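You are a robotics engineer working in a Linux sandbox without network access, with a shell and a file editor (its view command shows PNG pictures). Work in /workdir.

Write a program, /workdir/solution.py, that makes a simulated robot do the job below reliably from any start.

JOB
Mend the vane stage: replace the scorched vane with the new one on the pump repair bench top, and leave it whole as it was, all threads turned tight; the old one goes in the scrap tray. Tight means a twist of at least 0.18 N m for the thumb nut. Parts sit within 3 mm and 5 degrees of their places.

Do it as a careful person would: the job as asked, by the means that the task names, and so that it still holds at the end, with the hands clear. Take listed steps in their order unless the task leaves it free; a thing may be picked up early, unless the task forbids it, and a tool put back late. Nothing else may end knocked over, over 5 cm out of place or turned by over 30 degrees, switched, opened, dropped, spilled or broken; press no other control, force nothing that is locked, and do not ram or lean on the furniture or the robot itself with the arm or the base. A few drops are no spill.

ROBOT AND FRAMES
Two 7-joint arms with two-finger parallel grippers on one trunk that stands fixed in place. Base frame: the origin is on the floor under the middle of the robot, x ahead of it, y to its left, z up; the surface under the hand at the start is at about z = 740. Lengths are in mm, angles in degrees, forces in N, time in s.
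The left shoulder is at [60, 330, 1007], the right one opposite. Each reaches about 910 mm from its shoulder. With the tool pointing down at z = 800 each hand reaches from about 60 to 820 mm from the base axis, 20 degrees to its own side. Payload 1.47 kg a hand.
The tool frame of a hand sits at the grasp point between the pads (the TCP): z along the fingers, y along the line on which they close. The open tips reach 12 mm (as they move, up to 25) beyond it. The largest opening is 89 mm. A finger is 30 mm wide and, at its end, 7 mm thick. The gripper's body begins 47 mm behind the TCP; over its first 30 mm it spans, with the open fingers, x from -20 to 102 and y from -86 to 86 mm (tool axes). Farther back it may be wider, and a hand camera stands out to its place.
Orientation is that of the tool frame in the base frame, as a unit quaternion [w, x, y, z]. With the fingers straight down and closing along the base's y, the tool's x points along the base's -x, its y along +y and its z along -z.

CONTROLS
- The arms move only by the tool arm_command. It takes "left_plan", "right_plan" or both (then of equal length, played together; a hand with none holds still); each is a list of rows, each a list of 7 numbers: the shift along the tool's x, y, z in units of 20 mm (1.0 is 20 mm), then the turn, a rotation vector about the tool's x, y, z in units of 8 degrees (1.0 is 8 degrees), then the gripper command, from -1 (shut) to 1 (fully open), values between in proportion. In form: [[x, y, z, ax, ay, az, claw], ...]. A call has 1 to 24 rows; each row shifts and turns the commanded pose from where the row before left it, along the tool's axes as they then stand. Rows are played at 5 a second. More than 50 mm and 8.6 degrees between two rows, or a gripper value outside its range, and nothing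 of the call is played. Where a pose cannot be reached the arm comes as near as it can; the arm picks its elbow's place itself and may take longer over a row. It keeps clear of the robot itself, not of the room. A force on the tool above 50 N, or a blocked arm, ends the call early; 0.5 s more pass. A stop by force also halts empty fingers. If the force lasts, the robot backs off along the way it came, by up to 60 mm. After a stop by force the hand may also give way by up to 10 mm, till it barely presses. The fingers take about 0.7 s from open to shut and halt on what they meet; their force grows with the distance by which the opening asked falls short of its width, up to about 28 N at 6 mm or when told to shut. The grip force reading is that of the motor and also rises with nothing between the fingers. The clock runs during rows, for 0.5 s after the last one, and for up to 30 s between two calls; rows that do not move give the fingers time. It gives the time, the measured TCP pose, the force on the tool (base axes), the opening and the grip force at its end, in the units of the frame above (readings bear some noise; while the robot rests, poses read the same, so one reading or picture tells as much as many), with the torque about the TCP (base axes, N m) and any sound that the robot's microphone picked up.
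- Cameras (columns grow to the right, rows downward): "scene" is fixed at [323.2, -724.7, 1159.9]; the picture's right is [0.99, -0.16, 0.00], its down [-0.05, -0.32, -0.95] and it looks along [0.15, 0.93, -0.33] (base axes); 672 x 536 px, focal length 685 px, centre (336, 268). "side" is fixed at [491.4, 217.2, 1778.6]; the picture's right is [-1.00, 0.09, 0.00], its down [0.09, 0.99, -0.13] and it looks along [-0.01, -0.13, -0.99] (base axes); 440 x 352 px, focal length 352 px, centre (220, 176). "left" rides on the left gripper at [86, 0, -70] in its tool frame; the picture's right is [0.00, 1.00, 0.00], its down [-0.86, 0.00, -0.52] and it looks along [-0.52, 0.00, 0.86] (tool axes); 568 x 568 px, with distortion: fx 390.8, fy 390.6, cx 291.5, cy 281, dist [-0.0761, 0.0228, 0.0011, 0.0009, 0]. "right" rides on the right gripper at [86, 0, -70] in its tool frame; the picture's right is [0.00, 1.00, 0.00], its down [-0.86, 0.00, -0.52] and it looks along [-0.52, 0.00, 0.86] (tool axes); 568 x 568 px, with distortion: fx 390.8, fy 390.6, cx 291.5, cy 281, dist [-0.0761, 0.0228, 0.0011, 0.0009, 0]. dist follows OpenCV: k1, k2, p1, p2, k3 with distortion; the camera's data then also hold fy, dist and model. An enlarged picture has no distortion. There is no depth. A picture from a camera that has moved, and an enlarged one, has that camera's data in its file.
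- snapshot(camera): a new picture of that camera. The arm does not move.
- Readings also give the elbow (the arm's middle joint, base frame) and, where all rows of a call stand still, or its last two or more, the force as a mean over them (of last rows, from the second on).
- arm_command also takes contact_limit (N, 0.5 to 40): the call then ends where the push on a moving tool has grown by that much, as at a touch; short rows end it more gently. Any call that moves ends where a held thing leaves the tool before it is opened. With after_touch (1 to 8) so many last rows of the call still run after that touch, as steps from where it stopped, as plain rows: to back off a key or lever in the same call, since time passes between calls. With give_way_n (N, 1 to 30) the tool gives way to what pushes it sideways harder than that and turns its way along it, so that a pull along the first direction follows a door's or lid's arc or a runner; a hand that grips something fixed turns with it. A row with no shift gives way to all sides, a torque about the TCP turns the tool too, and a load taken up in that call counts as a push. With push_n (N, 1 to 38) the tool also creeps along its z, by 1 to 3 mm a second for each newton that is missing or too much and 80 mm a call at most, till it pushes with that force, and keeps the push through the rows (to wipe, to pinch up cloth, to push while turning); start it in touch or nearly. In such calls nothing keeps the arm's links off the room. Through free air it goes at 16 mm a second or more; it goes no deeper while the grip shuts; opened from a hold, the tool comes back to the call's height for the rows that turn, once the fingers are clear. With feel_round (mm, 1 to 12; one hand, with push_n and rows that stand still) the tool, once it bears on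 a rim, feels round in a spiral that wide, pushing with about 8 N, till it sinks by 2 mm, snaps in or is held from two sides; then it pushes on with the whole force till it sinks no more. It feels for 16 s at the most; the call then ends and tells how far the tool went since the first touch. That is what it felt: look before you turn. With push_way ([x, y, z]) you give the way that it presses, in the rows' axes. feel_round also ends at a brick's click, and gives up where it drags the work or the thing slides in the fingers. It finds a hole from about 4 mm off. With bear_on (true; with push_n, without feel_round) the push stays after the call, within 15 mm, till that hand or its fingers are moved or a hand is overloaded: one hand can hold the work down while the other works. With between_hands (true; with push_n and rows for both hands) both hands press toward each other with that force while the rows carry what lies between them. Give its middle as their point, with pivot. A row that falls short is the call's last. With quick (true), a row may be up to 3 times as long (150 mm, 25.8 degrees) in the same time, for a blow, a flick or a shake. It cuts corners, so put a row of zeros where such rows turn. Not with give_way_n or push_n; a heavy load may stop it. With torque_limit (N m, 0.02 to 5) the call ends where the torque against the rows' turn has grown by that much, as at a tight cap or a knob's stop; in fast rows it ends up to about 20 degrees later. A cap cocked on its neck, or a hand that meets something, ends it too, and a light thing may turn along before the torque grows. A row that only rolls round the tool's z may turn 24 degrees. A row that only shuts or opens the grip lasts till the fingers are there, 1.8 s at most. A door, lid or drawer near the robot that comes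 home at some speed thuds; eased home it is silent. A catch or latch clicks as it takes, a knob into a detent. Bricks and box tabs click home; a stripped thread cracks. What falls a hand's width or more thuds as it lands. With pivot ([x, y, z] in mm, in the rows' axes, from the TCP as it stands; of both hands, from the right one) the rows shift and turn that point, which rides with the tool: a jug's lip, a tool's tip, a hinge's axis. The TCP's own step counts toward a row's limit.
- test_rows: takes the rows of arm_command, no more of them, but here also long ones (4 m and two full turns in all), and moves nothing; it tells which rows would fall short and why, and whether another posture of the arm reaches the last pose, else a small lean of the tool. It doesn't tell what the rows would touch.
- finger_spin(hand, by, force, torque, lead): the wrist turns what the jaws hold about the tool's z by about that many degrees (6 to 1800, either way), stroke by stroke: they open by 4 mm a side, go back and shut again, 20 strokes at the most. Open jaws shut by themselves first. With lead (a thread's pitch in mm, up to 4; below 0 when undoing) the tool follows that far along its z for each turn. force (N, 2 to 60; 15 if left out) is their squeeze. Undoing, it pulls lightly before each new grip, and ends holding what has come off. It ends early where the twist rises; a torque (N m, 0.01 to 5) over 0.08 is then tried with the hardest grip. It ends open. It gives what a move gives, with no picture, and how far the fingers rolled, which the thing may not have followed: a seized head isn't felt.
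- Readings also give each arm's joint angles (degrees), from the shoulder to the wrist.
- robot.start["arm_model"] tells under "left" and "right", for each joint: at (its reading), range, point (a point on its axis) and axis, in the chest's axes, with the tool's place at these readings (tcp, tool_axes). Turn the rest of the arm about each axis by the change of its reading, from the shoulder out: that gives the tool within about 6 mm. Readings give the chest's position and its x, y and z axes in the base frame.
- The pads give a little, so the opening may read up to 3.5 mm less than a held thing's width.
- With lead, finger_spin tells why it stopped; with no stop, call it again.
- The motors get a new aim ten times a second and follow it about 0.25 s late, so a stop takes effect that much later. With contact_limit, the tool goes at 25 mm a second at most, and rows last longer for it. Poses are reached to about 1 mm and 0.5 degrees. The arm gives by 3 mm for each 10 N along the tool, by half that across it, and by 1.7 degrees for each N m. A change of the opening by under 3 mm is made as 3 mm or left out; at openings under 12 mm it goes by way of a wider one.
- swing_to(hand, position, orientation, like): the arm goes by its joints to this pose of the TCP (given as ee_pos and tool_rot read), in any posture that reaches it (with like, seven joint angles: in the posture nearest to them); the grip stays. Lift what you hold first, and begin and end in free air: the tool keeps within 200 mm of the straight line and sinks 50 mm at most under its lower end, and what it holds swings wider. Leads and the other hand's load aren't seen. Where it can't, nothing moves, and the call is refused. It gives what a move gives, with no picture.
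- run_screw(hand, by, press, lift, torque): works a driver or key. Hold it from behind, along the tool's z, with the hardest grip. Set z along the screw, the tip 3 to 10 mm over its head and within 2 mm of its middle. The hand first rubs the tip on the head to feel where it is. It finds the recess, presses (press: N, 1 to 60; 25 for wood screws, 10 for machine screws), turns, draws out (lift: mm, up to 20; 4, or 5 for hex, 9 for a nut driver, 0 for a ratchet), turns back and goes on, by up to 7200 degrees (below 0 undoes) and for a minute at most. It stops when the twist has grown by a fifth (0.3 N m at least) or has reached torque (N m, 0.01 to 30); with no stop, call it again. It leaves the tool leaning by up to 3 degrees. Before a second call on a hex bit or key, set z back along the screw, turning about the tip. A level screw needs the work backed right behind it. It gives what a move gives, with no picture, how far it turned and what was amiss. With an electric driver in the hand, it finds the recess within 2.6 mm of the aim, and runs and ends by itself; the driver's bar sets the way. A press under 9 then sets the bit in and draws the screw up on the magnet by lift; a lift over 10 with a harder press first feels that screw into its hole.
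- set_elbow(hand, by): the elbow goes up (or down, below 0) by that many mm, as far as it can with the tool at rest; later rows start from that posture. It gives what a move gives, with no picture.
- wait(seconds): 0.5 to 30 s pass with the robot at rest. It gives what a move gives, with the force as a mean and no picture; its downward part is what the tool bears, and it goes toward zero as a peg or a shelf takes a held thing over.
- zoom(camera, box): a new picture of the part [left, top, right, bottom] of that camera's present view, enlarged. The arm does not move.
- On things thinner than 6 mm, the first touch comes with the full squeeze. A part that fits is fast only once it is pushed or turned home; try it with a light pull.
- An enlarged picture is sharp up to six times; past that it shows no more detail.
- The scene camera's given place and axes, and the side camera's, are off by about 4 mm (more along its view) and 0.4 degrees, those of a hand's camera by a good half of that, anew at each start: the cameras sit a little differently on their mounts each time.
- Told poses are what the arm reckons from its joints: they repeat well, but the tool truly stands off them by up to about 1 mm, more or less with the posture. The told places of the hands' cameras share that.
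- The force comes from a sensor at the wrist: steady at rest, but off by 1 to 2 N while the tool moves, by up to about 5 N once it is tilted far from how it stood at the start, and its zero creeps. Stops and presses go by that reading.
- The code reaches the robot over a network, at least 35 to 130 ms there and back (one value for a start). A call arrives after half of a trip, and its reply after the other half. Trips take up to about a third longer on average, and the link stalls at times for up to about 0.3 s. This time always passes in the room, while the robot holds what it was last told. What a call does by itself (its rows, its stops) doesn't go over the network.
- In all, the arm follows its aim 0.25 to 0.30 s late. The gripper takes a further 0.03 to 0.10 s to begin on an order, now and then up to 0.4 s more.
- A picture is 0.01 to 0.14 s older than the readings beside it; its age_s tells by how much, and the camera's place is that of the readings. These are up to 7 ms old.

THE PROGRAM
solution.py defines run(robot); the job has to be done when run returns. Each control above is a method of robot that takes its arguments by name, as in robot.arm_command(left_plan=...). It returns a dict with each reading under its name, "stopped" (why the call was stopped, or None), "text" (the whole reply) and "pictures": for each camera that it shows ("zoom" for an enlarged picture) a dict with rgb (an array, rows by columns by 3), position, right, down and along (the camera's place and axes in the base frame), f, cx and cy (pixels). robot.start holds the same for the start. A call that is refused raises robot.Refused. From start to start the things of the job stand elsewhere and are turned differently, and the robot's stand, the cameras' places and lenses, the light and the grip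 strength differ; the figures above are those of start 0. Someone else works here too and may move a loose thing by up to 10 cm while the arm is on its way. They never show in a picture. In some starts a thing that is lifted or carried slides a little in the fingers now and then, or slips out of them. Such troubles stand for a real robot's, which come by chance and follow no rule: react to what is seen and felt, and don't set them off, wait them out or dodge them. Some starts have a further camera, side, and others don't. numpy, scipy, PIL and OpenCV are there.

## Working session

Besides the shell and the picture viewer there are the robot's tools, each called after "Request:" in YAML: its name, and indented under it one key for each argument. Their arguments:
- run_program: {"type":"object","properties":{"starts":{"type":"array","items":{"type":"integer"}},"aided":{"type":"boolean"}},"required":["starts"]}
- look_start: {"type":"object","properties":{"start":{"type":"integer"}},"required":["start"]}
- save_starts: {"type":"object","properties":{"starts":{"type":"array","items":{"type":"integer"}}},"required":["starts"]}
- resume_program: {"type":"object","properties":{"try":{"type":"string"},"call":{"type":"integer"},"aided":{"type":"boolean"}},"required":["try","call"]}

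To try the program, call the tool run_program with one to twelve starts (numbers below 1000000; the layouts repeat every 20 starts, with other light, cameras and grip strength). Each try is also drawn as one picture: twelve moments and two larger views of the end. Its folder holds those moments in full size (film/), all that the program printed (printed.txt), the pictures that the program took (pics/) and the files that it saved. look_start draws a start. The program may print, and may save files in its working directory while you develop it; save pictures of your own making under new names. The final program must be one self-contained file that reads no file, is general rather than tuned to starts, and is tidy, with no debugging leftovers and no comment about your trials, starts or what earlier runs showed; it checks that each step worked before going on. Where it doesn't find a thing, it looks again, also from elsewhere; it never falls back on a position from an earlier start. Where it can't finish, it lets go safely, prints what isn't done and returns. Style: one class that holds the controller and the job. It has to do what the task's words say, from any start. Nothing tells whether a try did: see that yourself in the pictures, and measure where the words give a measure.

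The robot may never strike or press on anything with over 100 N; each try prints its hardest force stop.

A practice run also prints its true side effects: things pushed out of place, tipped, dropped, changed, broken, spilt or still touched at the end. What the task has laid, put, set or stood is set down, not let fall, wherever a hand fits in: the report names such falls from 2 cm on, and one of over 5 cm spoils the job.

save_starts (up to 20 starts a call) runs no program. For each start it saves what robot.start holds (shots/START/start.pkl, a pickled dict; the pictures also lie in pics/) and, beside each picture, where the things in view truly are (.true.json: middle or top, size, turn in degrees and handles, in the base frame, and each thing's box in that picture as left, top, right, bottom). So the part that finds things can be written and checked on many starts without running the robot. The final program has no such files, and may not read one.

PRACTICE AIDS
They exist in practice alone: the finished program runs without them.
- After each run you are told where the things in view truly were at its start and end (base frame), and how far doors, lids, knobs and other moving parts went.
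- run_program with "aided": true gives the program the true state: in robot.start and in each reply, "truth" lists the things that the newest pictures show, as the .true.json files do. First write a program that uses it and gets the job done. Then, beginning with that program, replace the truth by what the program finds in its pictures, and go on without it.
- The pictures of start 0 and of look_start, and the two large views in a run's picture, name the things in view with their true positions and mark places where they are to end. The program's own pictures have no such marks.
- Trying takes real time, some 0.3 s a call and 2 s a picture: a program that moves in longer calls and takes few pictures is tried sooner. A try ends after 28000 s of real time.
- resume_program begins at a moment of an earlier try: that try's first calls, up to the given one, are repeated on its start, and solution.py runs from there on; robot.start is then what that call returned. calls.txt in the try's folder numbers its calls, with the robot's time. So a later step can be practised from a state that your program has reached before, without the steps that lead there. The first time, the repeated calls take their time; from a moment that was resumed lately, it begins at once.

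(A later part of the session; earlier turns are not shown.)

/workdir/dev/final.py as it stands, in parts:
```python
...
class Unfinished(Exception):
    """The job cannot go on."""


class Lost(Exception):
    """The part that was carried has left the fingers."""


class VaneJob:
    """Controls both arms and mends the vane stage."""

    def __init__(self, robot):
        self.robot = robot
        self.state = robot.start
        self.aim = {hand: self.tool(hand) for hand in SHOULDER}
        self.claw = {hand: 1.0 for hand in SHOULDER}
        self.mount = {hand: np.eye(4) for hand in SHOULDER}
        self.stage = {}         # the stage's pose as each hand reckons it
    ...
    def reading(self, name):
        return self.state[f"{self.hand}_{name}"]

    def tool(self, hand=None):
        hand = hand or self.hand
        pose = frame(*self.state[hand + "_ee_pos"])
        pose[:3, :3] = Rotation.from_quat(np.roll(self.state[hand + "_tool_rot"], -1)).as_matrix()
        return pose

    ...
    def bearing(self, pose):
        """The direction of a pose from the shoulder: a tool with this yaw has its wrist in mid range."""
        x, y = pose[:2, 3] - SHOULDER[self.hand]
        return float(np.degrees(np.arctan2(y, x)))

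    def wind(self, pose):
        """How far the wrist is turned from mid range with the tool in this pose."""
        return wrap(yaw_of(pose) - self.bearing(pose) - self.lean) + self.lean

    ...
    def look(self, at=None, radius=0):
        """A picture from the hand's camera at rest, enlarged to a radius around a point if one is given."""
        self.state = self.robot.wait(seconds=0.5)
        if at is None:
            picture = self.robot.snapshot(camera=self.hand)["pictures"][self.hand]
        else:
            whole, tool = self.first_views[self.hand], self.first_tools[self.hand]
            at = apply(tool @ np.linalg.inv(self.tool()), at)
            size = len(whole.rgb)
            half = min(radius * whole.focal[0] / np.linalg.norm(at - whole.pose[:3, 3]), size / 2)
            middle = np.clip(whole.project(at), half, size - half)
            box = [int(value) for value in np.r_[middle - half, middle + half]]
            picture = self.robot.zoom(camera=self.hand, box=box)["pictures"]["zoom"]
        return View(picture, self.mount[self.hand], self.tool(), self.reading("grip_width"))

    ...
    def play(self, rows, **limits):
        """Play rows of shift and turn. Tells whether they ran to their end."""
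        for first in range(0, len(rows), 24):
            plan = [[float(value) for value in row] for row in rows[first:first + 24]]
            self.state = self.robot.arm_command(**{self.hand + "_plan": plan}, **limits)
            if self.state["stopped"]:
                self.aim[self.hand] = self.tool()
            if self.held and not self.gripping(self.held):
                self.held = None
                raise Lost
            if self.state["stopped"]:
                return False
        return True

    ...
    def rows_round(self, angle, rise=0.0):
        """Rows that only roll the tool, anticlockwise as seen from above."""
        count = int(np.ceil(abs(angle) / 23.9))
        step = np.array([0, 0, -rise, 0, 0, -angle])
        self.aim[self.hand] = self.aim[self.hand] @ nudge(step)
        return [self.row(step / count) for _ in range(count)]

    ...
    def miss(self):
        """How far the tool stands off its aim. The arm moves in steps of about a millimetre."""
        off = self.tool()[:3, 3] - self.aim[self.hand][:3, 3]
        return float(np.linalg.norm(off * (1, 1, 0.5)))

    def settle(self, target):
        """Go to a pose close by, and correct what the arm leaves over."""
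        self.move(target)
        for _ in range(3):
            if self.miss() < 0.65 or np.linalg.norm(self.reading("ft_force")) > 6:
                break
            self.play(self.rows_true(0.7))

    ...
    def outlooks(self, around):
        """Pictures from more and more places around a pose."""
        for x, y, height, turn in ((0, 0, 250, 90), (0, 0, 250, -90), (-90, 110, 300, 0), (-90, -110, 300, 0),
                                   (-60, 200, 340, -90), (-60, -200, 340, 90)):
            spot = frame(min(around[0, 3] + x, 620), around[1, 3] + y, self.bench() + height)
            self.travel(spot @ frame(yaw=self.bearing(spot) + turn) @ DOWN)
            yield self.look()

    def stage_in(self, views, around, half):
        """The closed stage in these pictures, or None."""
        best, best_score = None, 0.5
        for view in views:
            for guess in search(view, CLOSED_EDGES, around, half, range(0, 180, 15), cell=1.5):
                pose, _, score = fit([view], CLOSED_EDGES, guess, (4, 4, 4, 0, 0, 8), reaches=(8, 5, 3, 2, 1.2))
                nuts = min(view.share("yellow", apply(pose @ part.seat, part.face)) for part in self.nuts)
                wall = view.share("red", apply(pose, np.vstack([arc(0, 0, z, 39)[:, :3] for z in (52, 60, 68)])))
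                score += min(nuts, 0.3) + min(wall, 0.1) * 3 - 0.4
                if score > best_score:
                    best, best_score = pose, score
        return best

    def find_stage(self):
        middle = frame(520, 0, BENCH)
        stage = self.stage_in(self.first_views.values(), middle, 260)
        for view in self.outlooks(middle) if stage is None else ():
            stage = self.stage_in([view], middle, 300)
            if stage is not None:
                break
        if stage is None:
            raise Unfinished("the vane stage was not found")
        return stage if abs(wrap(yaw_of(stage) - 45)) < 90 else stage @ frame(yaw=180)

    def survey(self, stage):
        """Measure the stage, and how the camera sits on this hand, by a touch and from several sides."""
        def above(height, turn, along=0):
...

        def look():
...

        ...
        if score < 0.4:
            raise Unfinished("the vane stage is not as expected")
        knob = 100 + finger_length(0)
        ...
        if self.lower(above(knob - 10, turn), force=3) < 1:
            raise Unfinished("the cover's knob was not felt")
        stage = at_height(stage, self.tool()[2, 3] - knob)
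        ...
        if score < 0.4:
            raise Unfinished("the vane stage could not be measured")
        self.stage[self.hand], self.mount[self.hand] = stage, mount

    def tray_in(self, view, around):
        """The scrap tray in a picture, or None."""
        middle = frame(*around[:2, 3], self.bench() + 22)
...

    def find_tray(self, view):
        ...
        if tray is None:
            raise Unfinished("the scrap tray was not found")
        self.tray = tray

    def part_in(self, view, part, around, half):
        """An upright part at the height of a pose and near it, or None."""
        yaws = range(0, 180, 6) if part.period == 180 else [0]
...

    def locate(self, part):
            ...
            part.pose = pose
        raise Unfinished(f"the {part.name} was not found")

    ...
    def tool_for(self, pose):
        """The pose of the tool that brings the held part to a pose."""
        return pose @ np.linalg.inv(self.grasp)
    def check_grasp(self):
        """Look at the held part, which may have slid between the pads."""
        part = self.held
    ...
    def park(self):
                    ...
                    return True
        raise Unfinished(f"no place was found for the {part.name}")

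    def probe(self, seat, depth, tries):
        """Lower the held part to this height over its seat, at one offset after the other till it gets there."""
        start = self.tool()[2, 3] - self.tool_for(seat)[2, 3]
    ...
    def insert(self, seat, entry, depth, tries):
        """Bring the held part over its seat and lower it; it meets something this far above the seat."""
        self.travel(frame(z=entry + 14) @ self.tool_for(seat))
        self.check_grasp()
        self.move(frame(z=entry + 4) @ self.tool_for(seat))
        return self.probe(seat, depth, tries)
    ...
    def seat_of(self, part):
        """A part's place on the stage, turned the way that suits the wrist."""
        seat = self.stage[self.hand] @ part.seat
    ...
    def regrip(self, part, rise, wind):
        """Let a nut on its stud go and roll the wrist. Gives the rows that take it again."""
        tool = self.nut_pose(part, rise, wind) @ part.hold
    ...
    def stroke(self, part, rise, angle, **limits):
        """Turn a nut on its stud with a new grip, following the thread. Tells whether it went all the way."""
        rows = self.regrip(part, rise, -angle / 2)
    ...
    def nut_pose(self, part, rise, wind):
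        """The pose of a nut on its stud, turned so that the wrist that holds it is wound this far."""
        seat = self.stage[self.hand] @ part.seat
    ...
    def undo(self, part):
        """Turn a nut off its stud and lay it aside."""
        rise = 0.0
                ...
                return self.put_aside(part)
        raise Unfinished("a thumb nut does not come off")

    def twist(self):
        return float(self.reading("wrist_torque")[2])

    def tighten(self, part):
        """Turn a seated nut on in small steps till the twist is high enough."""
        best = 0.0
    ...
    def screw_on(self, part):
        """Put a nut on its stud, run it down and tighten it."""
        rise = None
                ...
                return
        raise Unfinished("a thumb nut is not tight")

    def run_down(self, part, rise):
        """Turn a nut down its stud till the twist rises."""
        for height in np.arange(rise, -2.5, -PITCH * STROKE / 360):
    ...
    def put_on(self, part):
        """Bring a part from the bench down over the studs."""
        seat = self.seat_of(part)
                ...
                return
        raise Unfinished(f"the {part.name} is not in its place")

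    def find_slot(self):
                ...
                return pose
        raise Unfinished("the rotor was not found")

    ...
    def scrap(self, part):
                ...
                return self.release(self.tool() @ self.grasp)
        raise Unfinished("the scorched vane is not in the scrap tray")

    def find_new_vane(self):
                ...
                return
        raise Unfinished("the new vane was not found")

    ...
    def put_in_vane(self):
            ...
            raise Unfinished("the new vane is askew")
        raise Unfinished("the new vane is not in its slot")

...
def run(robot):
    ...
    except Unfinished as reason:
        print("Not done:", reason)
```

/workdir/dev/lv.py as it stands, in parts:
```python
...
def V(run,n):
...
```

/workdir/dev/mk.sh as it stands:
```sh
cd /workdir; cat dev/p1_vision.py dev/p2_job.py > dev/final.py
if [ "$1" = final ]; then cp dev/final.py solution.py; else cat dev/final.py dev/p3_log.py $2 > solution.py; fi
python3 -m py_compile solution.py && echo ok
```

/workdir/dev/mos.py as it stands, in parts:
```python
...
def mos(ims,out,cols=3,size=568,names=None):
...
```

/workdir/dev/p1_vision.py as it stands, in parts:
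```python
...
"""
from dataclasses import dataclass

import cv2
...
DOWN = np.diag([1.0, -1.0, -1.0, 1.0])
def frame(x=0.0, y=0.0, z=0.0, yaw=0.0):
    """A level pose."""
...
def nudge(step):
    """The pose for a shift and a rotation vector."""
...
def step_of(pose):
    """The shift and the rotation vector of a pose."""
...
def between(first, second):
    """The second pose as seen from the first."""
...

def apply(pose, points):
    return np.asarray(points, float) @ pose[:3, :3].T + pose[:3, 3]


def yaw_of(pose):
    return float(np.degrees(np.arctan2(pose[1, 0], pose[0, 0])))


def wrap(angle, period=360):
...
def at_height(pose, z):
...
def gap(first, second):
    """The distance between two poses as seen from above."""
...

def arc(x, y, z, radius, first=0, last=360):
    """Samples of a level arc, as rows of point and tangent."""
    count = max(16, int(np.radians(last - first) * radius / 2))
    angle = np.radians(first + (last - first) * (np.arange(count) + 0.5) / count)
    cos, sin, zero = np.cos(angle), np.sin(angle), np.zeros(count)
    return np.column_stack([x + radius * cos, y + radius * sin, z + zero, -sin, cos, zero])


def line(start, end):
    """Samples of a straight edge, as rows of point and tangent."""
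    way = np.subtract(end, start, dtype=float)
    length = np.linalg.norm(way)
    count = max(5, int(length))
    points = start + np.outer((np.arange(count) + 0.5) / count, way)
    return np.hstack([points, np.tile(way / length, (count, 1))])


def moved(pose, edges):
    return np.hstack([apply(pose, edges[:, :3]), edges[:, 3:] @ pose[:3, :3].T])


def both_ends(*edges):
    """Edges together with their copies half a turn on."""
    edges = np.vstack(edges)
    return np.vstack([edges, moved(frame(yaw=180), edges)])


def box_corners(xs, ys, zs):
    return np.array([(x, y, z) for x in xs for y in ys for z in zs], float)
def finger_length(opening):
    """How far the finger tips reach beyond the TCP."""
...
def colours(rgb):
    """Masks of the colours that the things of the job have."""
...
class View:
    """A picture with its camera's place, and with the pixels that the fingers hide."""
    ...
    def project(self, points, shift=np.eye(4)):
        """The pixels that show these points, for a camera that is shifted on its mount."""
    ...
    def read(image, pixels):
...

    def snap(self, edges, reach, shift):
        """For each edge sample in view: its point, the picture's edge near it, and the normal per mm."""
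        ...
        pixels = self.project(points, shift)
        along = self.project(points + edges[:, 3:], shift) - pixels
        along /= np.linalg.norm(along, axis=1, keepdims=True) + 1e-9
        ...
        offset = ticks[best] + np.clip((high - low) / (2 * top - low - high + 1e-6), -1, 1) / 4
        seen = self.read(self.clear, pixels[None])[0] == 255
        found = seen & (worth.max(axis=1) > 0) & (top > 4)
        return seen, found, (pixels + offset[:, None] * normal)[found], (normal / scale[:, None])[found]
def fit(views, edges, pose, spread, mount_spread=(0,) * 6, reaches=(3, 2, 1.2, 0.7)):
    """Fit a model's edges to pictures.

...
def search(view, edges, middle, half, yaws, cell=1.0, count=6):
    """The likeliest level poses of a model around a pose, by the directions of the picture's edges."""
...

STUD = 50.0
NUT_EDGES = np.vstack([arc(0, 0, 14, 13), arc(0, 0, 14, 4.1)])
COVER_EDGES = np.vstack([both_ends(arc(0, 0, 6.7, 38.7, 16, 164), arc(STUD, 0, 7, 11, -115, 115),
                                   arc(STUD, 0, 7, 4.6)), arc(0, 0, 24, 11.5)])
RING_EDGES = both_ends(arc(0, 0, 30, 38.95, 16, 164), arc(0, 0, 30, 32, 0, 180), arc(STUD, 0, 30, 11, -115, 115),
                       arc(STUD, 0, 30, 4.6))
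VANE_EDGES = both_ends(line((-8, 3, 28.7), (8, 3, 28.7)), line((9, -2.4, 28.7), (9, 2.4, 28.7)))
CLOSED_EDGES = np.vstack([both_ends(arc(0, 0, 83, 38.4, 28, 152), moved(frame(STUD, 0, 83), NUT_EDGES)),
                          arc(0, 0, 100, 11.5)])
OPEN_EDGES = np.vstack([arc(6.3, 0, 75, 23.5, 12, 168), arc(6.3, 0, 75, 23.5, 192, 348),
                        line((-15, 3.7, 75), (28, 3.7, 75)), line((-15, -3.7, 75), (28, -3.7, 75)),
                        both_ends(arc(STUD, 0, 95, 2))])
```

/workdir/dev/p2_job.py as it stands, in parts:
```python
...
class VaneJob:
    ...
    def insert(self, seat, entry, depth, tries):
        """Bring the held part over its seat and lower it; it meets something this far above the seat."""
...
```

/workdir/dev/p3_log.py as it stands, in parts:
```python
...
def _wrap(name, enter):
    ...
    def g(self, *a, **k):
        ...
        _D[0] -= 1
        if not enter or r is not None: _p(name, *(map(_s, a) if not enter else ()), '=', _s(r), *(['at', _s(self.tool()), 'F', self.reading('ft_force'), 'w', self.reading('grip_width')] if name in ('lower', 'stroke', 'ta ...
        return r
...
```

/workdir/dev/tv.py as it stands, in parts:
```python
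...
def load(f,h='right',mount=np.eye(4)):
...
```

View /workdir/v.png

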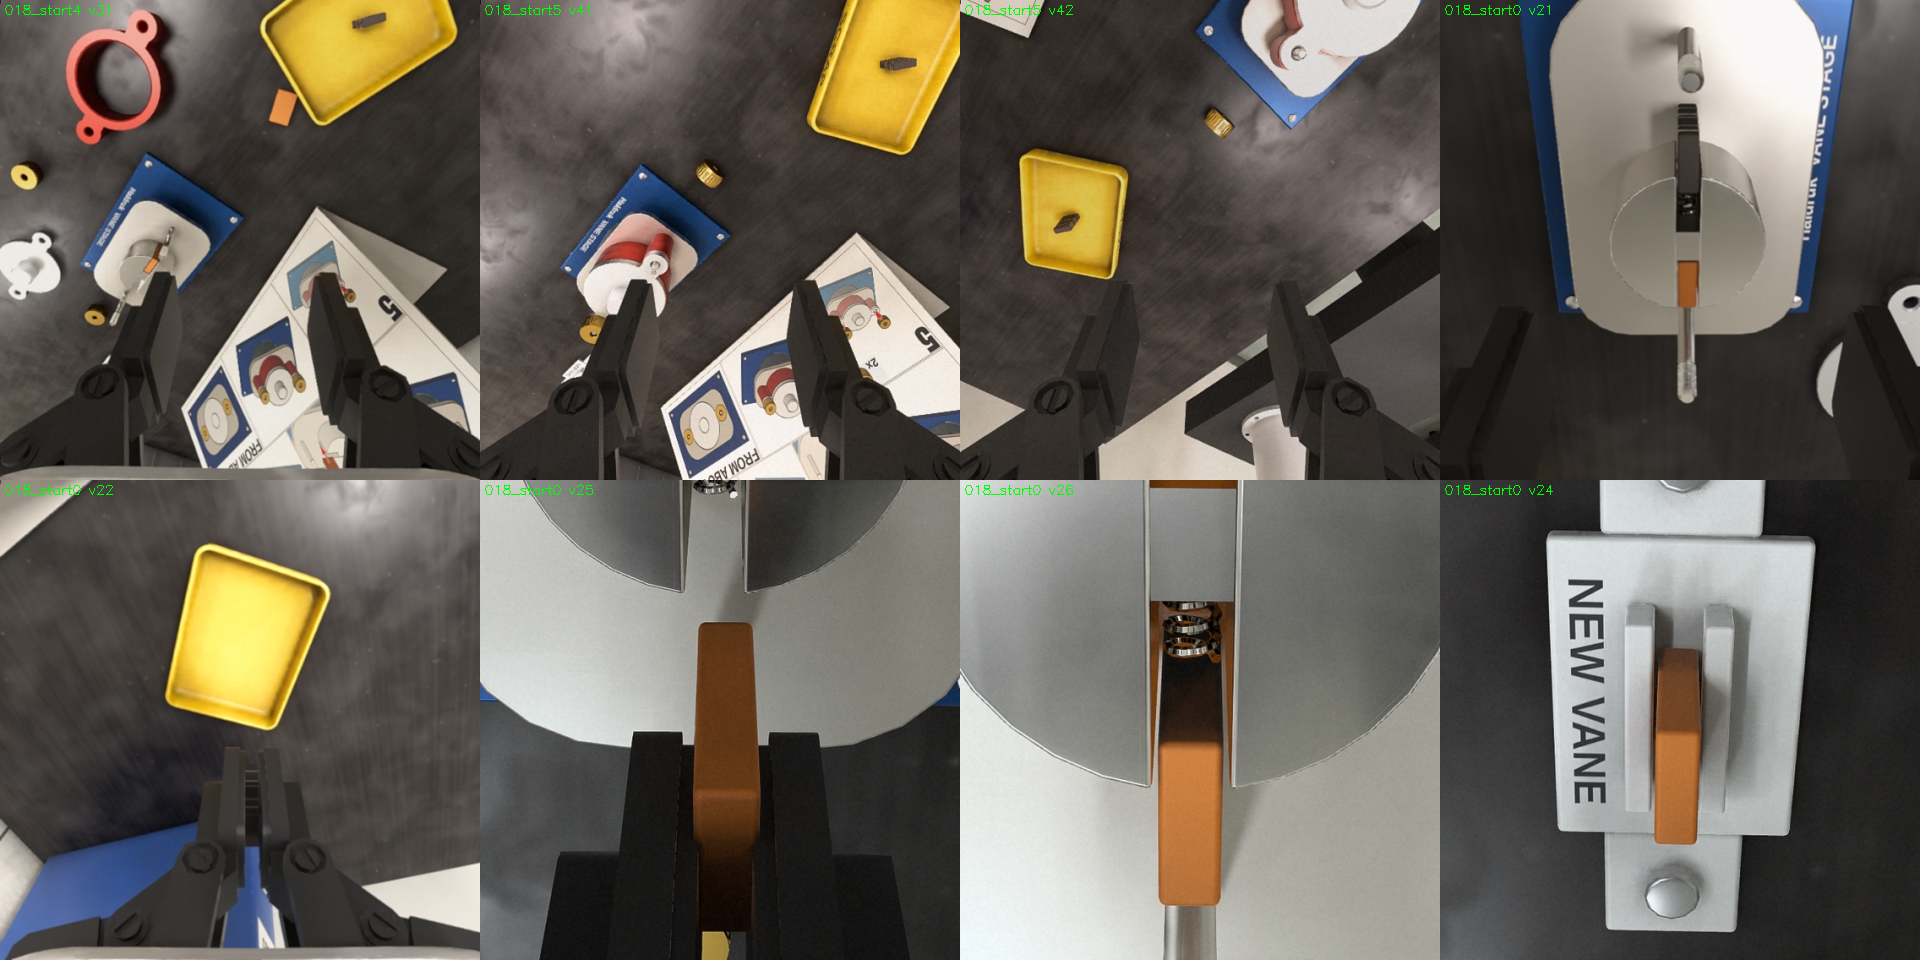

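```bash
cd /workdir; python3 - <<'E'
import json,glob,numpy as np
f=glob.glob('shots/0/pics/*scene.true.json')[0]
d=json.load(open(f)); 
L=d if isinstance(d,list) else d.get('things',d)
for t in L: print(str({k:v for k,v in t.items() if k!='box'})[:230])
print()
for s in range(20):
    T={}
    for f in glob.glob(f'shots/{s}/pics/*.true.json'):
        d=json.load(open(f)); L=d if isinstance(d,list) else d.get('things',d)
        for t in L: T.setdefault(t['name'],t)
    c=[t for n,t in T.items() if 'cover' in n][0]['centre']
    o=''
    for n,t in T.items():
        if any(k in n for k in ('leaf','sheet','card','binder','log','bin','tray','folder')):
            p=t.get('centre') or t.get('top'); o+=' | %s %d %d y%s'%(n[:8],p[0]-c[0],p[1]-c[1],t.get('yaw'))
    print(s,round(c[0]),round(c[1]),o[:200])
E
python3 - <<'E'
import pickle
d=pickle.load(open('/workdir/shots/0/start.pkl','rb'))
for j in d['arm_model']['right']['joints'] if 'joints' in d['arm_model']['right'] else d['arm_model']['right'].items(): print(j)
print({k:v for k,v in d['arm_model']['right'].items() if k!='joints'})
E
```

```text
{'name': 'vane', 'centre': [506.0, -200.0, 758.0], 'size': [18.0, 6.0, 29.0], 'yaw': -90.0, 'tilt': 0, 'foot_top_z': [744.0, 773.0]}
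{'name': 'stator ring', 'centre': [446.0, 50.0, 801.0], 'size': [122.0, 78.0, 30.0], 'yaw': -90.0, 'tilt': 0, 'foot_top_z': [786.0, 816.0]}
{'name': 'end cover', 'centre': [446.0, 50.0, 828.0], 'size': [122.0, 78.0, 24.0], 'yaw': -90.0, 'tilt': 0, 'foot_top_z': [816.0, 840.0]}
{'name': 'thumb nut', 'centre': [446.0, 100.0, 830.0], 'size': [26.0, 25.0, 14.0], 'yaw': -90.0, 'tilt': 0, 'foot_top_z': [823.0, 837.0]}
{'name': 'thumb nut', 'centre': [446.0, 0.0, 830.0], 'size': [26.0, 25.0, 14.0], 'yaw': -90.0, 'tilt': 0, 'foot_top_z': [823.0, 837.0]}
{'name': 'scrap', 'top': [547.0, 359.0, 744.0], 'size': [124.0, 94.0], 'yaw': -123.0}
{'name': 'vane stage leaflet', 'centre': [719.0, 28.0, 873.0], 'size': [420.0, 193.0, 265.0], 'yaw': -77.0, 'tilt': 0, 'foot_top_z': [740.0, 1005.0]}
{'name': 'scrap tray', 'centre': [547.0, 359.0, 752.0], 'size': [130.0, 100.0, 25.0], 'yaw': -123.0, 'tilt': 0, 'foot_top_z': [740.0, 765.0]}

0 446 50  | vane sta 273 -22 y-77.0 | scrap tr 101 309 y-123.0
1 546 50  | scrap tr -70 296 y-68.0
2 446 50  | vane sta 220 76 y-92.0 | scrap tr -55 284 y-64.0
3 496 0  | scrap tr -10 325 y-70.0 | vane sta 263 -41 y-76.0
4 546 -100  | scrap tr 27 281 y-108.0
5 496 -100  | scrap tr 43 299 y-61.0
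6 496 -50  | scrap tr 124 311 y-68.0
7 596 50  | scrap tr -40 230 y-63.0
8 496 -50  | scrap tr 26 289 y-97.0 | vane sta 247 -24 y-93.0
9 546 -100  | scrap tr 22 300 y-100.0 | vane sta 210 -70 y-91.0
10 496 0  | vane sta 255 -83 y-75.0 | scrap tr 79 281 y-81.0
11 496 -50  | scrap tr 47 320 y-113.0 | vane sta 240 -57 y-93.0
12 446 50  | scrap tr 25 225 y-81.0 | vane sta 292 14 y-78.0
13 446 0  | scrap tr 38 239 y-79.0 | vane sta 258 -47 y-79.0
14 446 50  | scrap tr 178 198 y-91.0 | vane sta 193 -123 y-88.0
15 496 50  | scrap tr -58 216 y-122.0
16 596 0  | scrap tr 32 274 y-103.0
17 446 100  | scrap tr 163 216 y-88.0 | vane sta 272 -106 y-95.0
18 446 -50  | scrap tr 28 219 y-99.0 | vane sta 246 -88 y-103.0
19 446 50  | scrap tr 164 265 y-94.0
('at', [40.85, -12.53, -2.21, 110.98, -0.48, 81.56, -141.26])
('range', [[-175.0, 175.0], [-116.0, 118.0], [-175.0, 175.0], [-3.0, 181.0], [-175.0, 175.0], [-95.0, 178.0], [-175.0, 175.0]])
('point', [[60.0, -330.0, 0.0], [60.0, -330.0, 0.0], [11.9, -371.6, 286.0], [52.0, -339.6, 297.4], [325.4, -120.9, 323.7], [325.4, -120.9, 323.7], [384.7, -73.3, 226.7]])
('axis', [[0.0, 0.0, 1.0], [-0.6541, 0.7564, 0.0], [-0.1641, -0.1419, 0.9762], [-0.6251, 0.7805, 0.0084], [0.7713, 0.6193, -0.1471], [-0.6261, 0.7797, 0.0], [-0.0003, -0.0002, -1.0]])
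('slides', [False, False, False, False, False, False, False])
('tcp', [384.6, -73.3, 76.9])
('tool_axes', [[-1.0, -0.0004, 0.0003], [-0.0004, 1.0, -0.0002], [-0.0003, -0.0002, -1.0]])
{'at': [40.85, -12.53, -2.21, 110.98, -0.48, 81.56, -141.26], 'range': [[-175.0, 175.0], [-116.0, 118.0], [-175.0, 175.0], [-3.0, 181.0], [-175.0, 175.0], [-95.0, 178.0], [-175.0, 175.0]], 'point': [[60.0, -330.0, 0.0], [60.0, -330.0, 0.0], [11.9, -371.6, 286.0], [52.0, -339.6, 297.4], [325.4, -120.9, 323.7], [325.4, -120.9, 323.7], [384.7, -73.3, 226.7]], 'axis': [[0.0, 0.0, 1.0], [-0.6541, 0.7564, 0.0], [-0.1641, -0.1419, 0.9762], [-0.6251, 0.7805, 0.0084], [0.7713, 0.6193, -0.1471], [-0.6261, 0.7797, 0.0], [-0.0003, -0.0002, -1.0]], 'slides': [False, False, False, False, False, False, False], 'tcp': [384.6, -73.3, 76.9], 'tool_axes': [[-1.0, -0.0004, 0.0003], [-0.0004, 1.0, -0.0002], [-0.0003, -0.0002, -1.0]]}
```

```bash
cd /workdir; python3 - <<'E'
import sys; sys.path.insert(0,'dev')
from mos import *
import glob
fs=sorted(glob.glob('runs/018_start0/film/*'))
ims=[load(f) for f in (fs[2],fs[7],fs[8])]
print([i.shape for i in ims],fs)
mos(ims,'v.png',3,620)
E
```

```text
[(400, 640, 3), (400, 640, 3), (400, 640, 3)] ['runs/018_start0/film/00_0s.png', 'runs/018_start0/film/01_22s.png', 'runs/018_start0/film/02_48s.png', 'runs/018_start0/film/03_86s.png', 'runs/018_start0/film/04_113s.png', 'runs/018_start0/film/05_148s.png', 'runs/018_start0/film/06_188s.png', 'runs/018_start0/film/07_241s.png', 'runs/018_start0/film/08_301s.png', 'runs/018_start0/film/09_414s.png', 'runs/018_start0/film/10_516s.png', 'runs/018_start0/film/11_635s.png']
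```

View /workdir/v.png

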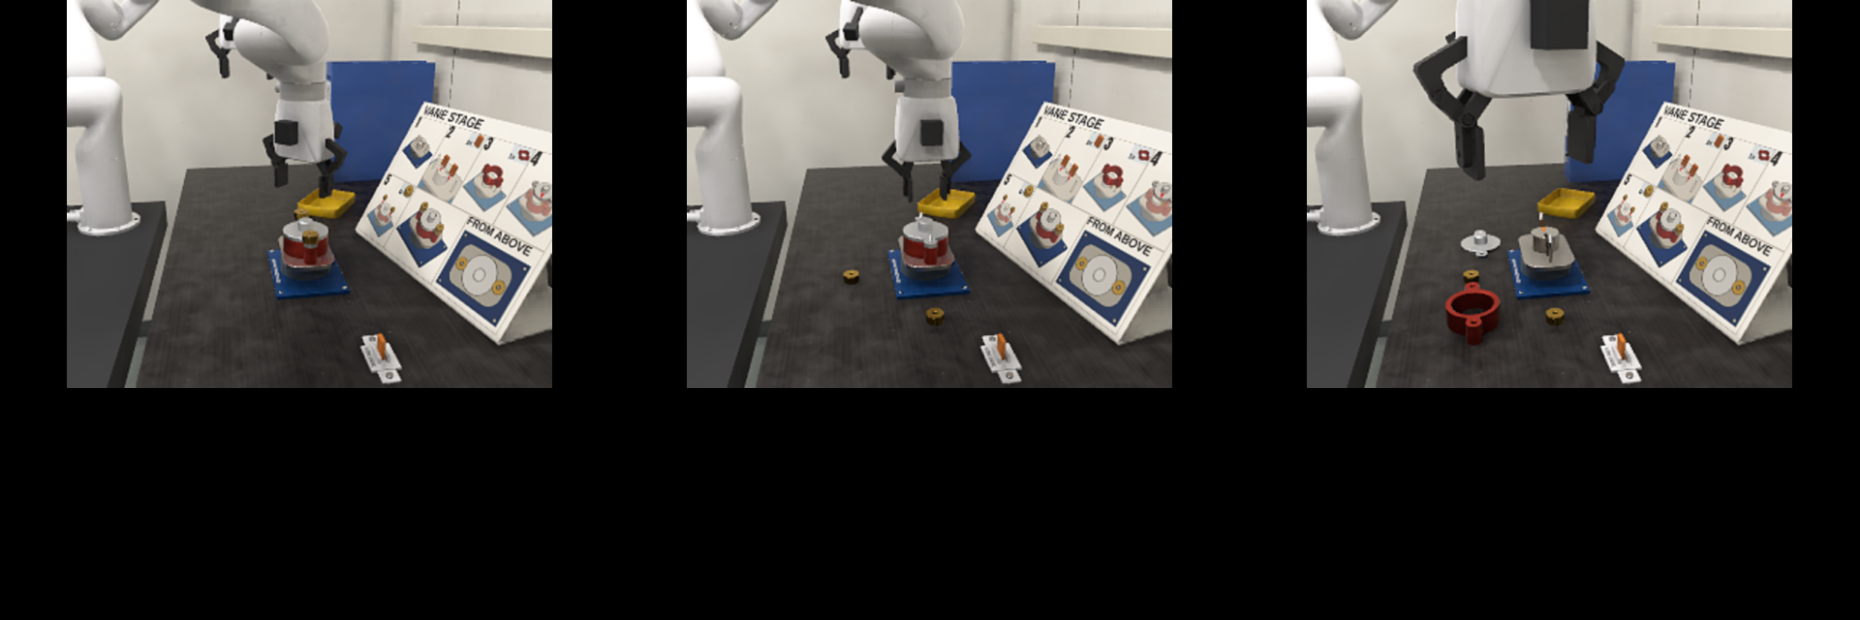

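```bash
cd /workdir; mkdir -p dev/old; cp dev/p1_vision.py dev/p2_job.py dev/p3_log.py dev/old/
python3 - <<'E'
s=open('dev/p1_vision.py').read()
s=s.replace('''from dataclasses import dataclass
''','''from contextlib import suppress
from dataclasses import dataclass
''')
a=s.index('def apply(pose'); b=s.index('def yaw_of')
s=s[:a]+'''def apply(pose, points):
    """Points moved by a pose, or by each of many poses."""
    moved_points = np.asarray(points, float) @ np.swapaxes(pose[..., :3, :3], -1, -2)
    return moved_points + (pose[:3, 3] if pose.ndim == 2 else pose[:, None, :3, 3])


'''+s[b:]
a=s.index('def arc('); b=s.index('def both_ends')
s=s[:a]+'''def arc(x, y, z, radius, first=0, last=360):
    """Samples of a level edge that is an arc, as rows of point, tangent and the normal of the face it bounds."""
    count = max(16, int(np.radians(abs(last - first)) * radius / 2))
    angle = np.radians(first + (last - first) * (np.arange(count) + 0.5) / count)
    cos, sin, zero, way = np.cos(angle), np.sin(angle), np.zeros(count), np.sign(last - first)
    return np.column_stack([x + radius * cos, y + radius * sin, z + zero, -way * sin, way * cos, zero,
                            zero, zero, 1 + zero])


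def line(start, end, face=(0, 0, 1)):
    """Samples of a straight edge, in the same form. An edge runs anticlockwise round its face."""
    way = np.subtract(end, start, dtype=float)
    length = np.linalg.norm(way)
    count = max(5, int(length))
    points = start + np.outer((np.arange(count) + 0.5) / count, way)
    return np.hstack([points, np.tile(np.r_[way / length, face], (count, 1))])


def moved(pose, edges):
    return np.hstack([apply(pose, edges[:, :3]), edges[:, 3:6] @ pose[:3, :3].T, edges[:, 6:] @ pose[:3, :3].T])


def both_faces(edges, height):
    """The edges of a top face together with those of the underside."""
    return np.vstack([edges, moved(frame(z=height) @ DOWN, edges)])


'''+s[b:]
s=s.replace("along = self.project(points + edges[:, 3:], shift) - pixels","along = self.project(points + edges[:, 3:6], shift) - pixels")
s=s.replace('''        seen = self.read(self.clear, pixels[None])[0] == 255
''','''        seen = (self.read(self.clear, pixels[None])[0] == 255) & self.faces(edges)
''')
s=s.replace('''    def snap(self''','''    def faces(self, edges):
        """Which edge samples have one of their two faces turned to the camera."""
        sight = self.pose[:3, 3] - edges[:, :3]
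        wall = np.cross(edges[:, 3:6], edges[:, 6:])
        return np.maximum((sight * edges[:, 6:]).sum(axis=1), (sight * wall).sum(axis=1)) > 0

    def snap(self''')
a=s.index('STUD = 50.0')
s=s[:a]+'''STUD = 50.0
OUTLINE = both_ends(arc(0, 0, 0, 38.85, 16, 164), arc(STUD, 0, 0, 11, -115, 115))
HOLES = both_ends(arc(STUD, 0, 0, 4.6))
NUT_EDGES = np.vstack([arc(0, 0, 14, 13), arc(0, 0, 14, 4.1)])
COVER_EDGES = np.vstack([moved(frame(z=6.9), np.vstack([OUTLINE, HOLES])), arc(0, 0, 24, 11.5)])
RING_EDGES = np.vstack([moved(frame(z=30), np.vstack([OUTLINE, HOLES])), arc(0, 0, 30, 32)])
VANE_EDGES = both_ends(line((8, 3, 28.8), (-8, 3, 28.8)), line((9, -2.4, 28.8), (9, 2.4, 28.8)))
NUT_RIMS = both_faces(arc(0, 0, 14, 13), 14)
COVER_RIMS = np.vstack([both_faces(moved(frame(z=6.9), OUTLINE), 7), arc(0, 0, 24, 11.5)])
RING_RIMS = both_faces(np.vstack([moved(frame(z=30), OUTLINE), arc(0, 0, 30, 32, 360, 0)]), 30)
VANE_RIMS = both_faces(np.vstack([VANE_EDGES, both_ends(line((8.9, 2.9, 1), (8.9, 2.9, 28), (1, 0, 0)))]), 29)
CLOSED_EDGES = np.vstack([both_ends(arc(0, 0, 83, 38.4, 28, 152), moved(frame(STUD, 0, 83), NUT_EDGES)),
                          arc(0, 0, 100, 11.5)])
OPEN_EDGES = np.vstack([arc(6.3, 0, 75, 23.5, 12, 168), arc(6.3, 0, 75, 23.5, 192, 348),
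                        line((-15, 3.7, 75), (28, 3.7, 75)), line((-15, -3.7, 75), (28, -3.7, 75)),
                        both_ends(arc(STUD, 0, 95, 2))])
'''
open('dev/p1_vision.py','w').write(s)
E
cat > dev/p2_job.py <<'E'

# A block is an upright box with round corners: half length, half width, bottom, top, corner radius.
STAGE_BLOCKS = [(85, 60, 0, 6, 0), (38, 38, 0, 46, 38), (68, 45, 40, 46, 22), (30, 24, 46, 75, 20)]
STUD_BLOCK = (3, 3, 46, 95, 3)
TRAY_BLOCK = (66, 51, 0, 26, 8)
HOLDER_BLOCKS = [(46, 20, 0, 5, 0), (14, 8, 0, 14, 0)]
LEAFLET_STEPS = [(97, 40), (112, 100), (132, 160), (152, 270)]    # the room kept for it behind the stage


def outside(block, points):
    """How far points lie outside a block: sideways, and above or below it."""
    half_length, half_width, bottom, top, radius = block
    flat = abs(points[..., :2]) - (half_length - radius, half_width - radius)
    side = np.linalg.norm(np.maximum(flat, 0), axis=-1) + np.minimum(flat.max(axis=-1), 0) - radius
    return side, np.maximum(bottom - points[..., 2], points[..., 2] - top)


def gripper(opening):
    """Points on the outside of the fingers, the gripper, its camera and the wrist, in the tool's frame."""
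    half, tip = opening / 2, finger_length(opening)
    return np.vstack([box_corners((-15, -7, 0, 7, 15), (-half - 7, -half, half, half + 7), (tip,)),
                      box_corners((-15, 0, 15), (-half - 10, -half, half, half + 10), (tip - 14, tip - 28)),
                      box_corners((-15, 15), (-half - 22, half + 22), (tip - 45,)),
                      box_corners((-20, 20), np.linspace(-half - 42, half + 42, 7), (-47,)),
                      box_corners((50, 76, 102), (-22, 0, 22), (-47,)),
                      box_corners((-40, 0, 40), (-55, 0, 55), (-90, -150))])


def sloped(pitch, roll=0.0):
    """The way down in the frame of a tool whose camera side is raised by a pitch."""
    pitch, roll = np.radians([pitch, roll])
    return np.array([-np.sin(pitch) * np.cos(roll), np.sin(roll), np.cos(pitch) * np.cos(roll)])


def hanging(down, yaw):
    """The tool at the origin with this way down, and with its camera side turned to a yaw."""
    tool = DOWN @ nudge(np.r_[0, 0, 0, Rotation.align_vectors([(0, 0, 1)], [down])[0].as_rotvec(degrees=True)])
    return frame(yaw=yaw - yaw_of(tool)) @ tool


SHOULDER = {"left": (60, 330), "right": (60, -330)}
REACH = 680.0       # from a shoulder, with the tool pointing down
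BENCH = 740.0       # rough height of the bench top; a touch on the stage gives the exact one
LOOSE = 30.0        # height of the loose things, which may be anywhere on the bench
STUD_TOP = 95.0
PITCH = 1.0
THREAD = 6.0        # how far a nut rises till it is free
STROKE = 238.0      # one turn of the wrist on a nut
TIGHT = 0.30        # twist aimed for, in N m
TILTS = (-30, 60)   # how far the camera side of the tool can be lowered and raised over the bench
TRIES = 8
LEVEL = (3, 3, 0, 0, 0, 4)


@dataclass
class Grip:
    """Two opposite faces of a part."""
    pose: np.ndarray    # in the middle between them, with y across
    width: float
    half: tuple         # of a face, along x and z


@dataclass(eq=False)
class Part:
    name: str
    colour: str
    edges: np.ndarray   # those seen from above while it stands upright
    rims: np.ndarray    # all of them
    face: np.ndarray    # points that show its colour from above
    blocks: list
    grips: list         # the first is for the upright part
    hold: np.ndarray    # pose of the TCP on the upright part
    opening: float      # of the fingers that come for it
    period: int         # the turn after which it is the same again
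    totter: float       # the lean from which it falls back on its foot
    seat: np.ndarray    # its place in the stage's frame
    either_way_up: bool = True
    pose: np.ndarray = None     # where it was last seen or left

    @property
    def size(self):
        return max(block[0] for block in self.blocks)

    @property
    def middle(self):
        return np.array([0, 0, self.blocks[0][3] / 2])


def nut(side):
    face = np.vstack([arc(0, 0, 14, 8), arc(0, 0, 9, 12.5), arc(0, 0, 4, 12.5)])[:, :3]
    grips = [Grip(frame(z=7, yaw=yaw), 25.4, (3, 7)) for yaw in range(0, 180, 15)]
    return Part("thumb nut", "yellow", NUT_EDGES, NUT_RIMS, face, [(13, 13, 0, 14, 13)],
                grips + [Grip(nudge([0, 0, 7, 90, 0, 0]), 14, (8, 8))],
                frame(z=27.5) @ DOWN, 36, 15, 35, frame(side * STUD, 0, 83))


def cover():
    grips = [Grip(frame(z=17, yaw=yaw), 25, (3, 7)) for yaw in range(0, 180, 30)]
    grips += [Grip(frame(z=3.5, yaw=yaw), 77.5, (3, 3.5)) for yaw in (-36, -18, 0, 18, 36)]
    return Part("end cover", "white", COVER_EDGES, COVER_RIMS, arc(0, 0, 7, 30)[:, :3],
                [(39, 39, 0, 7, 39), (61, 11, 0, 7, 11), (13, 13, 7, 24, 13)], grips,
                frame(z=35) @ DOWN, 44, 180, 70, frame(z=76), either_way_up=False)


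def ring():
    grips = [Grip(frame(z=15, yaw=yaw), 78, (3, 15)) for yaw in (0, -18, 18, -36, 36)]
    return Part("stator ring", "red", RING_EDGES, RING_RIMS, arc(0, 0, 30, 35.5)[:, :3],
                [(39, 39, 0, 30, 39), (61, 11, 0, 30, 11)], grips,
                frame(z=26) @ DOWN, 89, 180, 40, frame(z=46))


def vane(name, colour):
    grips = [Grip(frame(z=14.5), 6, (9, 14.5)), Grip(frame(z=14.5, yaw=90), 18, (3, 14.5)),
             Grip(nudge([0, 0, 14.5, 90, 0, 0]), 29, (9, 3))]
    return Part(name, colour, VANE_EDGES, VANE_RIMS, box_corners((-6, -3, 0, 3, 6), (-1, 1), (29,)),
                [(9, 3, 0, 29, 0)], grips, frame(z=43) @ DOWN, 20, 180, 6, frame(-20, 0, 46))


class Unfinished(Exception):
    """The job cannot go on."""


class Lost(Exception):
    """The part that was carried has left the fingers."""


class VaneJob:
    """Controls both arms and mends the vane stage."""

    def __init__(self, robot):
        self.robot = robot
        self.state = robot.start
        self.aim = {hand: self.tool(hand) for hand in SHOULDER}
        self.claw = {hand: 1.0 for hand in SHOULDER}
        self.mount = {hand: np.eye(4) for hand in SHOULDER}
        self.stages = {hand: frame(520, 0, BENCH, 90) for hand in SHOULDER}     # as each hand reckons it
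        self.hand = "right"     # the hand at work
        self.held = None        # the part in that hand,
        self.grasp = None       # its pose in the tool's frame
        self.width = None       # and its width between the pads
        self.tray = None
        self.holder = None
        self.failed_holds = []
        self.first_tools = dict(self.aim)
        self.first_views = {hand: View(robot.start["pictures"][hand], np.eye(4), self.tool(hand), 89)
                            for hand in SHOULDER}
        self.nuts, self.cover, self.ring = [nut(-1), nut(1)], cover(), ring()
        self.old, self.new = vane("scorched vane", "dark"), vane("new vane", "orange")

    # Readings

    def reading(self, name):
        return self.state[f"{self.hand}_{name}"]

    def tool(self, hand=None):
        hand = hand or self.hand
        pose = frame(*self.state[hand + "_ee_pos"])
        pose[:3, :3] = Rotation.from_quat(np.roll(self.state[hand + "_tool_rot"], -1)).as_matrix()
        return pose

    @property
    def stage(self):
        return self.stages[self.hand]

    @property
    def bench(self):
        return self.stage[2, 3]

    def bearing(self, pose):
        """The direction of a pose from the shoulder: a tool with this yaw has its wrist in mid range."""
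        x, y = pose[:2, 3] - SHOULDER[self.hand]
        return float(np.degrees(np.arctan2(y, x)))

    def wind(self, pose):
        """How far the wrist is turned from mid range with the tool in this pose."""
        lean = 20 if self.hand == "right" else -20
        return wrap(yaw_of(pose) - self.bearing(pose) - lean) + lean

    def strain(self, tool):
        """How awkward a pose of the tool is for the arm."""
        outward = (tool[:2, 3] - SHOULDER[self.hand]) / np.linalg.norm(tool[:2, 3] - SHOULDER[self.hand])
        slant = tool[:2, 2] @ outward
        reach = np.linalg.norm(apply(tool, (0, 0, -240))[:2] - SHOULDER[self.hand])
        wind = abs(self.wind(tool))
        return (0.02 * wind + 0.5 * max(wind - 125, 0) + 0.3 * max(reach - REACH, 300 - reach, 0)
                + 60 * max(abs(slant) - 0.5, 0))

    def look(self, at=None, radius=0):
        """A picture from the hand's camera at rest, enlarged to a radius around a point if one is given."""
        self.state = self.robot.wait(seconds=0.5)
        if at is None:
            picture = self.robot.snapshot(camera=self.hand)["pictures"][self.hand]
        else:
            whole, tool = self.first_views[self.hand], self.first_tools[self.hand]
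            at = apply(tool @ np.linalg.inv(self.tool()), at)
            size = len(whole.rgb)
            half = min(radius * whole.focal[0] / np.linalg.norm(at - whole.pose[:3, 3]), size / 2)
            middle = np.clip(whole.project(at), half, size - half)
            box = [int(value) for value in np.r_[middle - half, middle + half]]
            picture = self.robot.zoom(camera=self.hand, box=box)["pictures"]["zoom"]
        return View(picture, self.mount[self.hand], self.tool(), self.reading("grip_width"))

    # What stands where

    def blocks(self, but=None):
        """The known things but for one part, as poses with their blocks."""
        blocks = [(self.stage, block) for block in STAGE_BLOCKS]
        blocks += [(self.stage @ frame(side * STUD), STUD_BLOCK) for side in (-1, 1)]
        blocks += [(frame(self.stage[0, 3] + front + 200, 0, self.bench), (200, 700, 0, top, 0))
                   for front, top in LEAFLET_STEPS]
        blocks += [(self.tray, TRAY_BLOCK)] + [(self.holder, block) for block in HOLDER_BLOCKS]
        blocks += [(part.pose, block) for part in (*self.nuts, self.cover, self.ring, self.new, self.old)
                   if part is not but for block in part.blocks]
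        return [(pose, block) for pose, block in blocks if pose is not None]

    def room(self, points, but=None):
        """The distance from each point to the nearest of the known things; below 0 within one."""
        room = np.full(points.shape[:-1], np.inf)
        for pose, block in self.blocks(but):
            side, over = outside(block, apply(np.linalg.inv(pose), points))
            room = np.minimum(room, np.hypot(side.clip(0), over.clip(0)) + np.maximum(side, over).clip(None, 0))
        return room

    def floor(self, points, margin, but=None):
        """The height of the highest thing within a margin of each point, as seen from above."""
        floor = np.full(points.shape[:-1], self.bench)
        for pose, block in self.blocks(but):
            side, _ = outside(block, apply(np.linalg.inv(frame(*pose[:3, 3], yaw_of(pose))), points))
            floor = np.where(side < margin, np.maximum(floor, pose[2, 3] + block[3]), floor)
        return floor

    def load(self):
        """Points on the held part, in the tool's frame."""
        return apply(self.grasp, self.held.rims[::3, :3]) if self.held else np.zeros((0, 3))

    # Motion

    def play(self, rows, **limits):
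        """Play rows of shift and turn. Tells whether they ran to their end."""
        for first in range(0, len(rows), 24):
            plan = [[float(value) for value in row] for row in rows[first:first + 24]]
            self.state = self.robot.arm_command(**{self.hand + "_plan": plan}, **limits)
            if self.state["stopped"]:
                self.aim[self.hand] = self.tool()
            if self.held and self.reading("grip_width") < self.width - 4.5:
                self.held.pose, self.held = self.tool() @ self.grasp, None
                raise Lost
            if self.state["stopped"]:
                return False
        return True

    def way_to(self, target, pace=30):
        """Poses along a straight line, turning the way which keeps the wrist in its range."""
        start = self.aim[self.hand]
        swing = self.wind(target) + self.bearing(target) - self.wind(start) - self.bearing(start)
        rest = step_of(between(frame(yaw=swing) @ start, target))[3:]
        shift = target[:3, 3] - start[:3, 3]
        turn = abs(swing) + np.linalg.norm(rest)
        count = int(np.ceil(max(np.linalg.norm(shift) / pace, turn / 8.2, 1)))
        poses = []
        for share in np.linspace(0, 1, count + 1):
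            pose = frame(yaw=swing * share) @ start @ nudge(np.r_[0, 0, 0, rest * share])
            pose[:3, 3] = start[:3, 3] + shift * share
            poses.append(pose)
        return poses

    def rows_to(self, target):
        poses = self.way_to(target, 40)
        self.aim[self.hand] = target
        return [self.row(step_of(between(a, b))) for a, b in zip(poses, poses[1:])]

    def rows_round(self, angle, rise=0.0):
        """Rows that only roll the tool, anticlockwise as seen from above."""
        count = int(np.ceil(abs(angle) / 23.9))
        step = np.array([0, 0, -rise, 0, 0, -angle])
        self.aim[self.hand] = self.aim[self.hand] @ nudge(step)
        return [self.row(step / count) for _ in range(count)]

    def rows_grip(self, opening):
        self.claw[self.hand] = float(np.clip(2 * opening / 89 - 1, -1, 1))
        return [self.row(np.zeros(6))]

    def rows_true(self):
        """A row that makes up for most of what the tool stands off its aim."""
        aim = self.aim[self.hand]
        return [self.row(np.r_[0.7 * (aim[:3, 3] - self.tool()[:3, 3]) @ aim[:3, :3], 0, 0, 0])]

    def row(self, step):
        return np.r_[step[:3] / 20, step[3:] / 8, self.claw[self.hand]]

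    def grip(self, opening):
        self.play(self.rows_grip(opening))

    def move(self, target, **limits):
        return self.play(self.rows_to(target), **limits)

    def rise(self, by):
        return self.move(frame(z=by) @ self.aim[self.hand])

    def miss(self):
        """How far the tool stands off its aim. The arm moves in steps of about a millimetre."""
        off = self.tool()[:3, 3] - self.aim[self.hand][:3, 3]
        return float(np.linalg.norm(off * (1, 1, 0.5)))

    def settle(self, target):
        """Go to a pose close by, and correct what the arm leaves over."""
        self.move(target)
        for _ in range(3):
            if self.miss() < 0.65 or np.linalg.norm(self.reading("ft_force")) > 6:
                break
            self.play(self.rows_true())

    def travel(self, target):
        """Go over what is in the way to a pose, or to the lowest free one above it. Tells whether the arm got there.

        A part is carried no higher than the way asks for.
        """
        start, way = self.aim[self.hand], np.array(self.way_to(target))
        points = apply(way, np.vstack([gripper(self.reading("grip_width")), self.load()]))
        floor = np.maximum(self.floor(points, 14, self.held), self.bench + LOOSE) + 7
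        free = way[:, 2, 3] + (floor - points[..., 2]).max(axis=1)
        wish = np.full(len(way), min(start[2, 3], target[2, 3])) if self.held else way[:, 2, 3]
        heights = np.max([wish, free, np.r_[free[1:], free[-1]], np.r_[free[0], free[:-1]]], axis=0)
        heights[0] = max(heights[0], start[2, 3])
        end = at_height(target, max(target[2, 3], free[-1]))
        rows = [row for pose in [*map(at_height, way, heights), end] for row in self.rows_to(pose)]
        arrived = self.play([row for row in rows if abs(row[:6]).max() > 1e-4])
        off = step_of(between(self.tool(), end))
        if not arrived or np.linalg.norm(off[:3]) > 4 or np.linalg.norm(off[3:]) > 3:
            self.aim[self.hand] = self.tool()
            return False
        return True

    def feel_to(self, target, force=5):
        """Go to a pose or to a touch. Tells how far short of the pose the tool has stayed."""
        way = target[:3, 3] - self.tool()[:3, 3]
        way /= np.linalg.norm(way)
        for _ in range(3):
            before = self.tool()[:3, 3]
            if self.move(target, contact_limit=force) or (self.tool()[:3, 3] - before) @ way < 1:
                break
        return float((target[:3, 3] - self.tool()[:3, 3]) @ way)

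    def use(self, hand):
        """Go on with this hand, with the other one out of the way."""
        if hand != self.hand:
            self.rest()
            self.hand = hand

    def use_for(self, pose, hand):
        """Go on with this hand, or with the other one if only that reaches a pose well."""
        distance = {name: np.linalg.norm(pose[:2, 3] - place) for name, place in SHOULDER.items()}
        self.use(hand if distance[hand] < REACH else min(distance, key=distance.get))

    def rest(self):
        side = np.sign(SHOULDER[self.hand][1])
        self.travel(frame(z=60) @ self.aim[self.hand])
        self.travel(frame(370, side * 340, self.bench + 320, -side * 110) @ DOWN)

    # Finding things

    def outlooks(self, around):
        """Pictures from more and more places around a pose."""
        for x, y, height, turn in ((0, 0, 250, 90), (0, 0, 250, -90), (-90, 110, 300, 0), (-90, -110, 300, 0),
                                   (-60, 200, 340, -90), (-60, -200, 340, 90)):
            spot = frame(min(around[0, 3] + x, 620), around[1, 3] + y, self.bench + height)
            self.travel(spot @ frame(yaw=self.bearing(spot) + turn) @ DOWN)
            yield self.look()

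    def stage_in(self, views, half):
        """The closed stage in these pictures, or None."""
        best, best_score = None, 0.5
        for view in views:
            for guess in search(view, CLOSED_EDGES, self.stage, half, range(0, 180, 15), cell=1.5):
                pose, _, score = fit([view], CLOSED_EDGES, guess, (4, 4, 4, 0, 0, 8), reaches=(8, 5, 3, 2, 1.2))
                nuts = min(view.share("yellow", apply(pose @ part.seat, part.face)) for part in self.nuts)
                wall = view.share("red", apply(pose, np.vstack([arc(0, 0, z, 39)[:, :3] for z in (52, 60, 68)])))
                score += min(nuts, 0.3) + min(wall, 0.1) * 3 - 0.4
                if score > best_score:
                    best, best_score = pose, score
        return best

    def find_stage(self):
        stage = self.stage_in(self.first_views.values(), 260)
        for view in self.outlooks(self.stage) if stage is None else ():
            stage = self.stage_in([view], 300)
            if stage is not None:
                break
        if stage is None:
            raise Unfinished("the vane stage was not found")
        stage = stage if abs(wrap(yaw_of(stage) - 45)) < 90 else stage @ frame(yaw=180)
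        self.stages = dict.fromkeys(SHOULDER, stage)

    def survey(self):
        """Measure the stage, and how the camera sits on this hand, by a touch and from several sides."""
        def above(height, turn, along=0):
            return frame(*apply(stage, (along, 0, height)), self.bearing(stage) + turn) @ DOWN

        def look():
            return self.look(apply(stage, (0, 0, 90)), 74)

        stage, turn = self.stage, 90 * np.sign(self.wind(self.aim[self.hand]))
        self.travel(above(190, turn))
        views = [look()]
        stage, _, score = fit(views, CLOSED_EDGES, stage, (4, 4, 4, 0, 0, 4), reaches=(8, 5, 3, 2, 1.2))
        if score < 0.4:
            raise Unfinished("the vane stage is not as expected")
        knob = 100 + finger_length(0)
        self.play(self.rows_grip(0) + self.rows_to(above(knob + 15, turn)))
        if self.feel_to(above(knob - 10, turn), force=3) < 1:
            raise Unfinished("the cover's knob was not felt")
        stage = at_height(stage, self.tool()[2, 3] - knob)
        self.play(self.rows_to(above(140, turn)) + self.rows_grip(89))
        for roll, height, along in ((0, 140, 0), (-turn, 150, -45), (0, 150, 45), (-turn, 140, 0), (0, 190, 0)):
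            turn += roll
            self.play(self.rows_round(roll) + self.rows_to(above(height, turn, along)))
            views.append(look())
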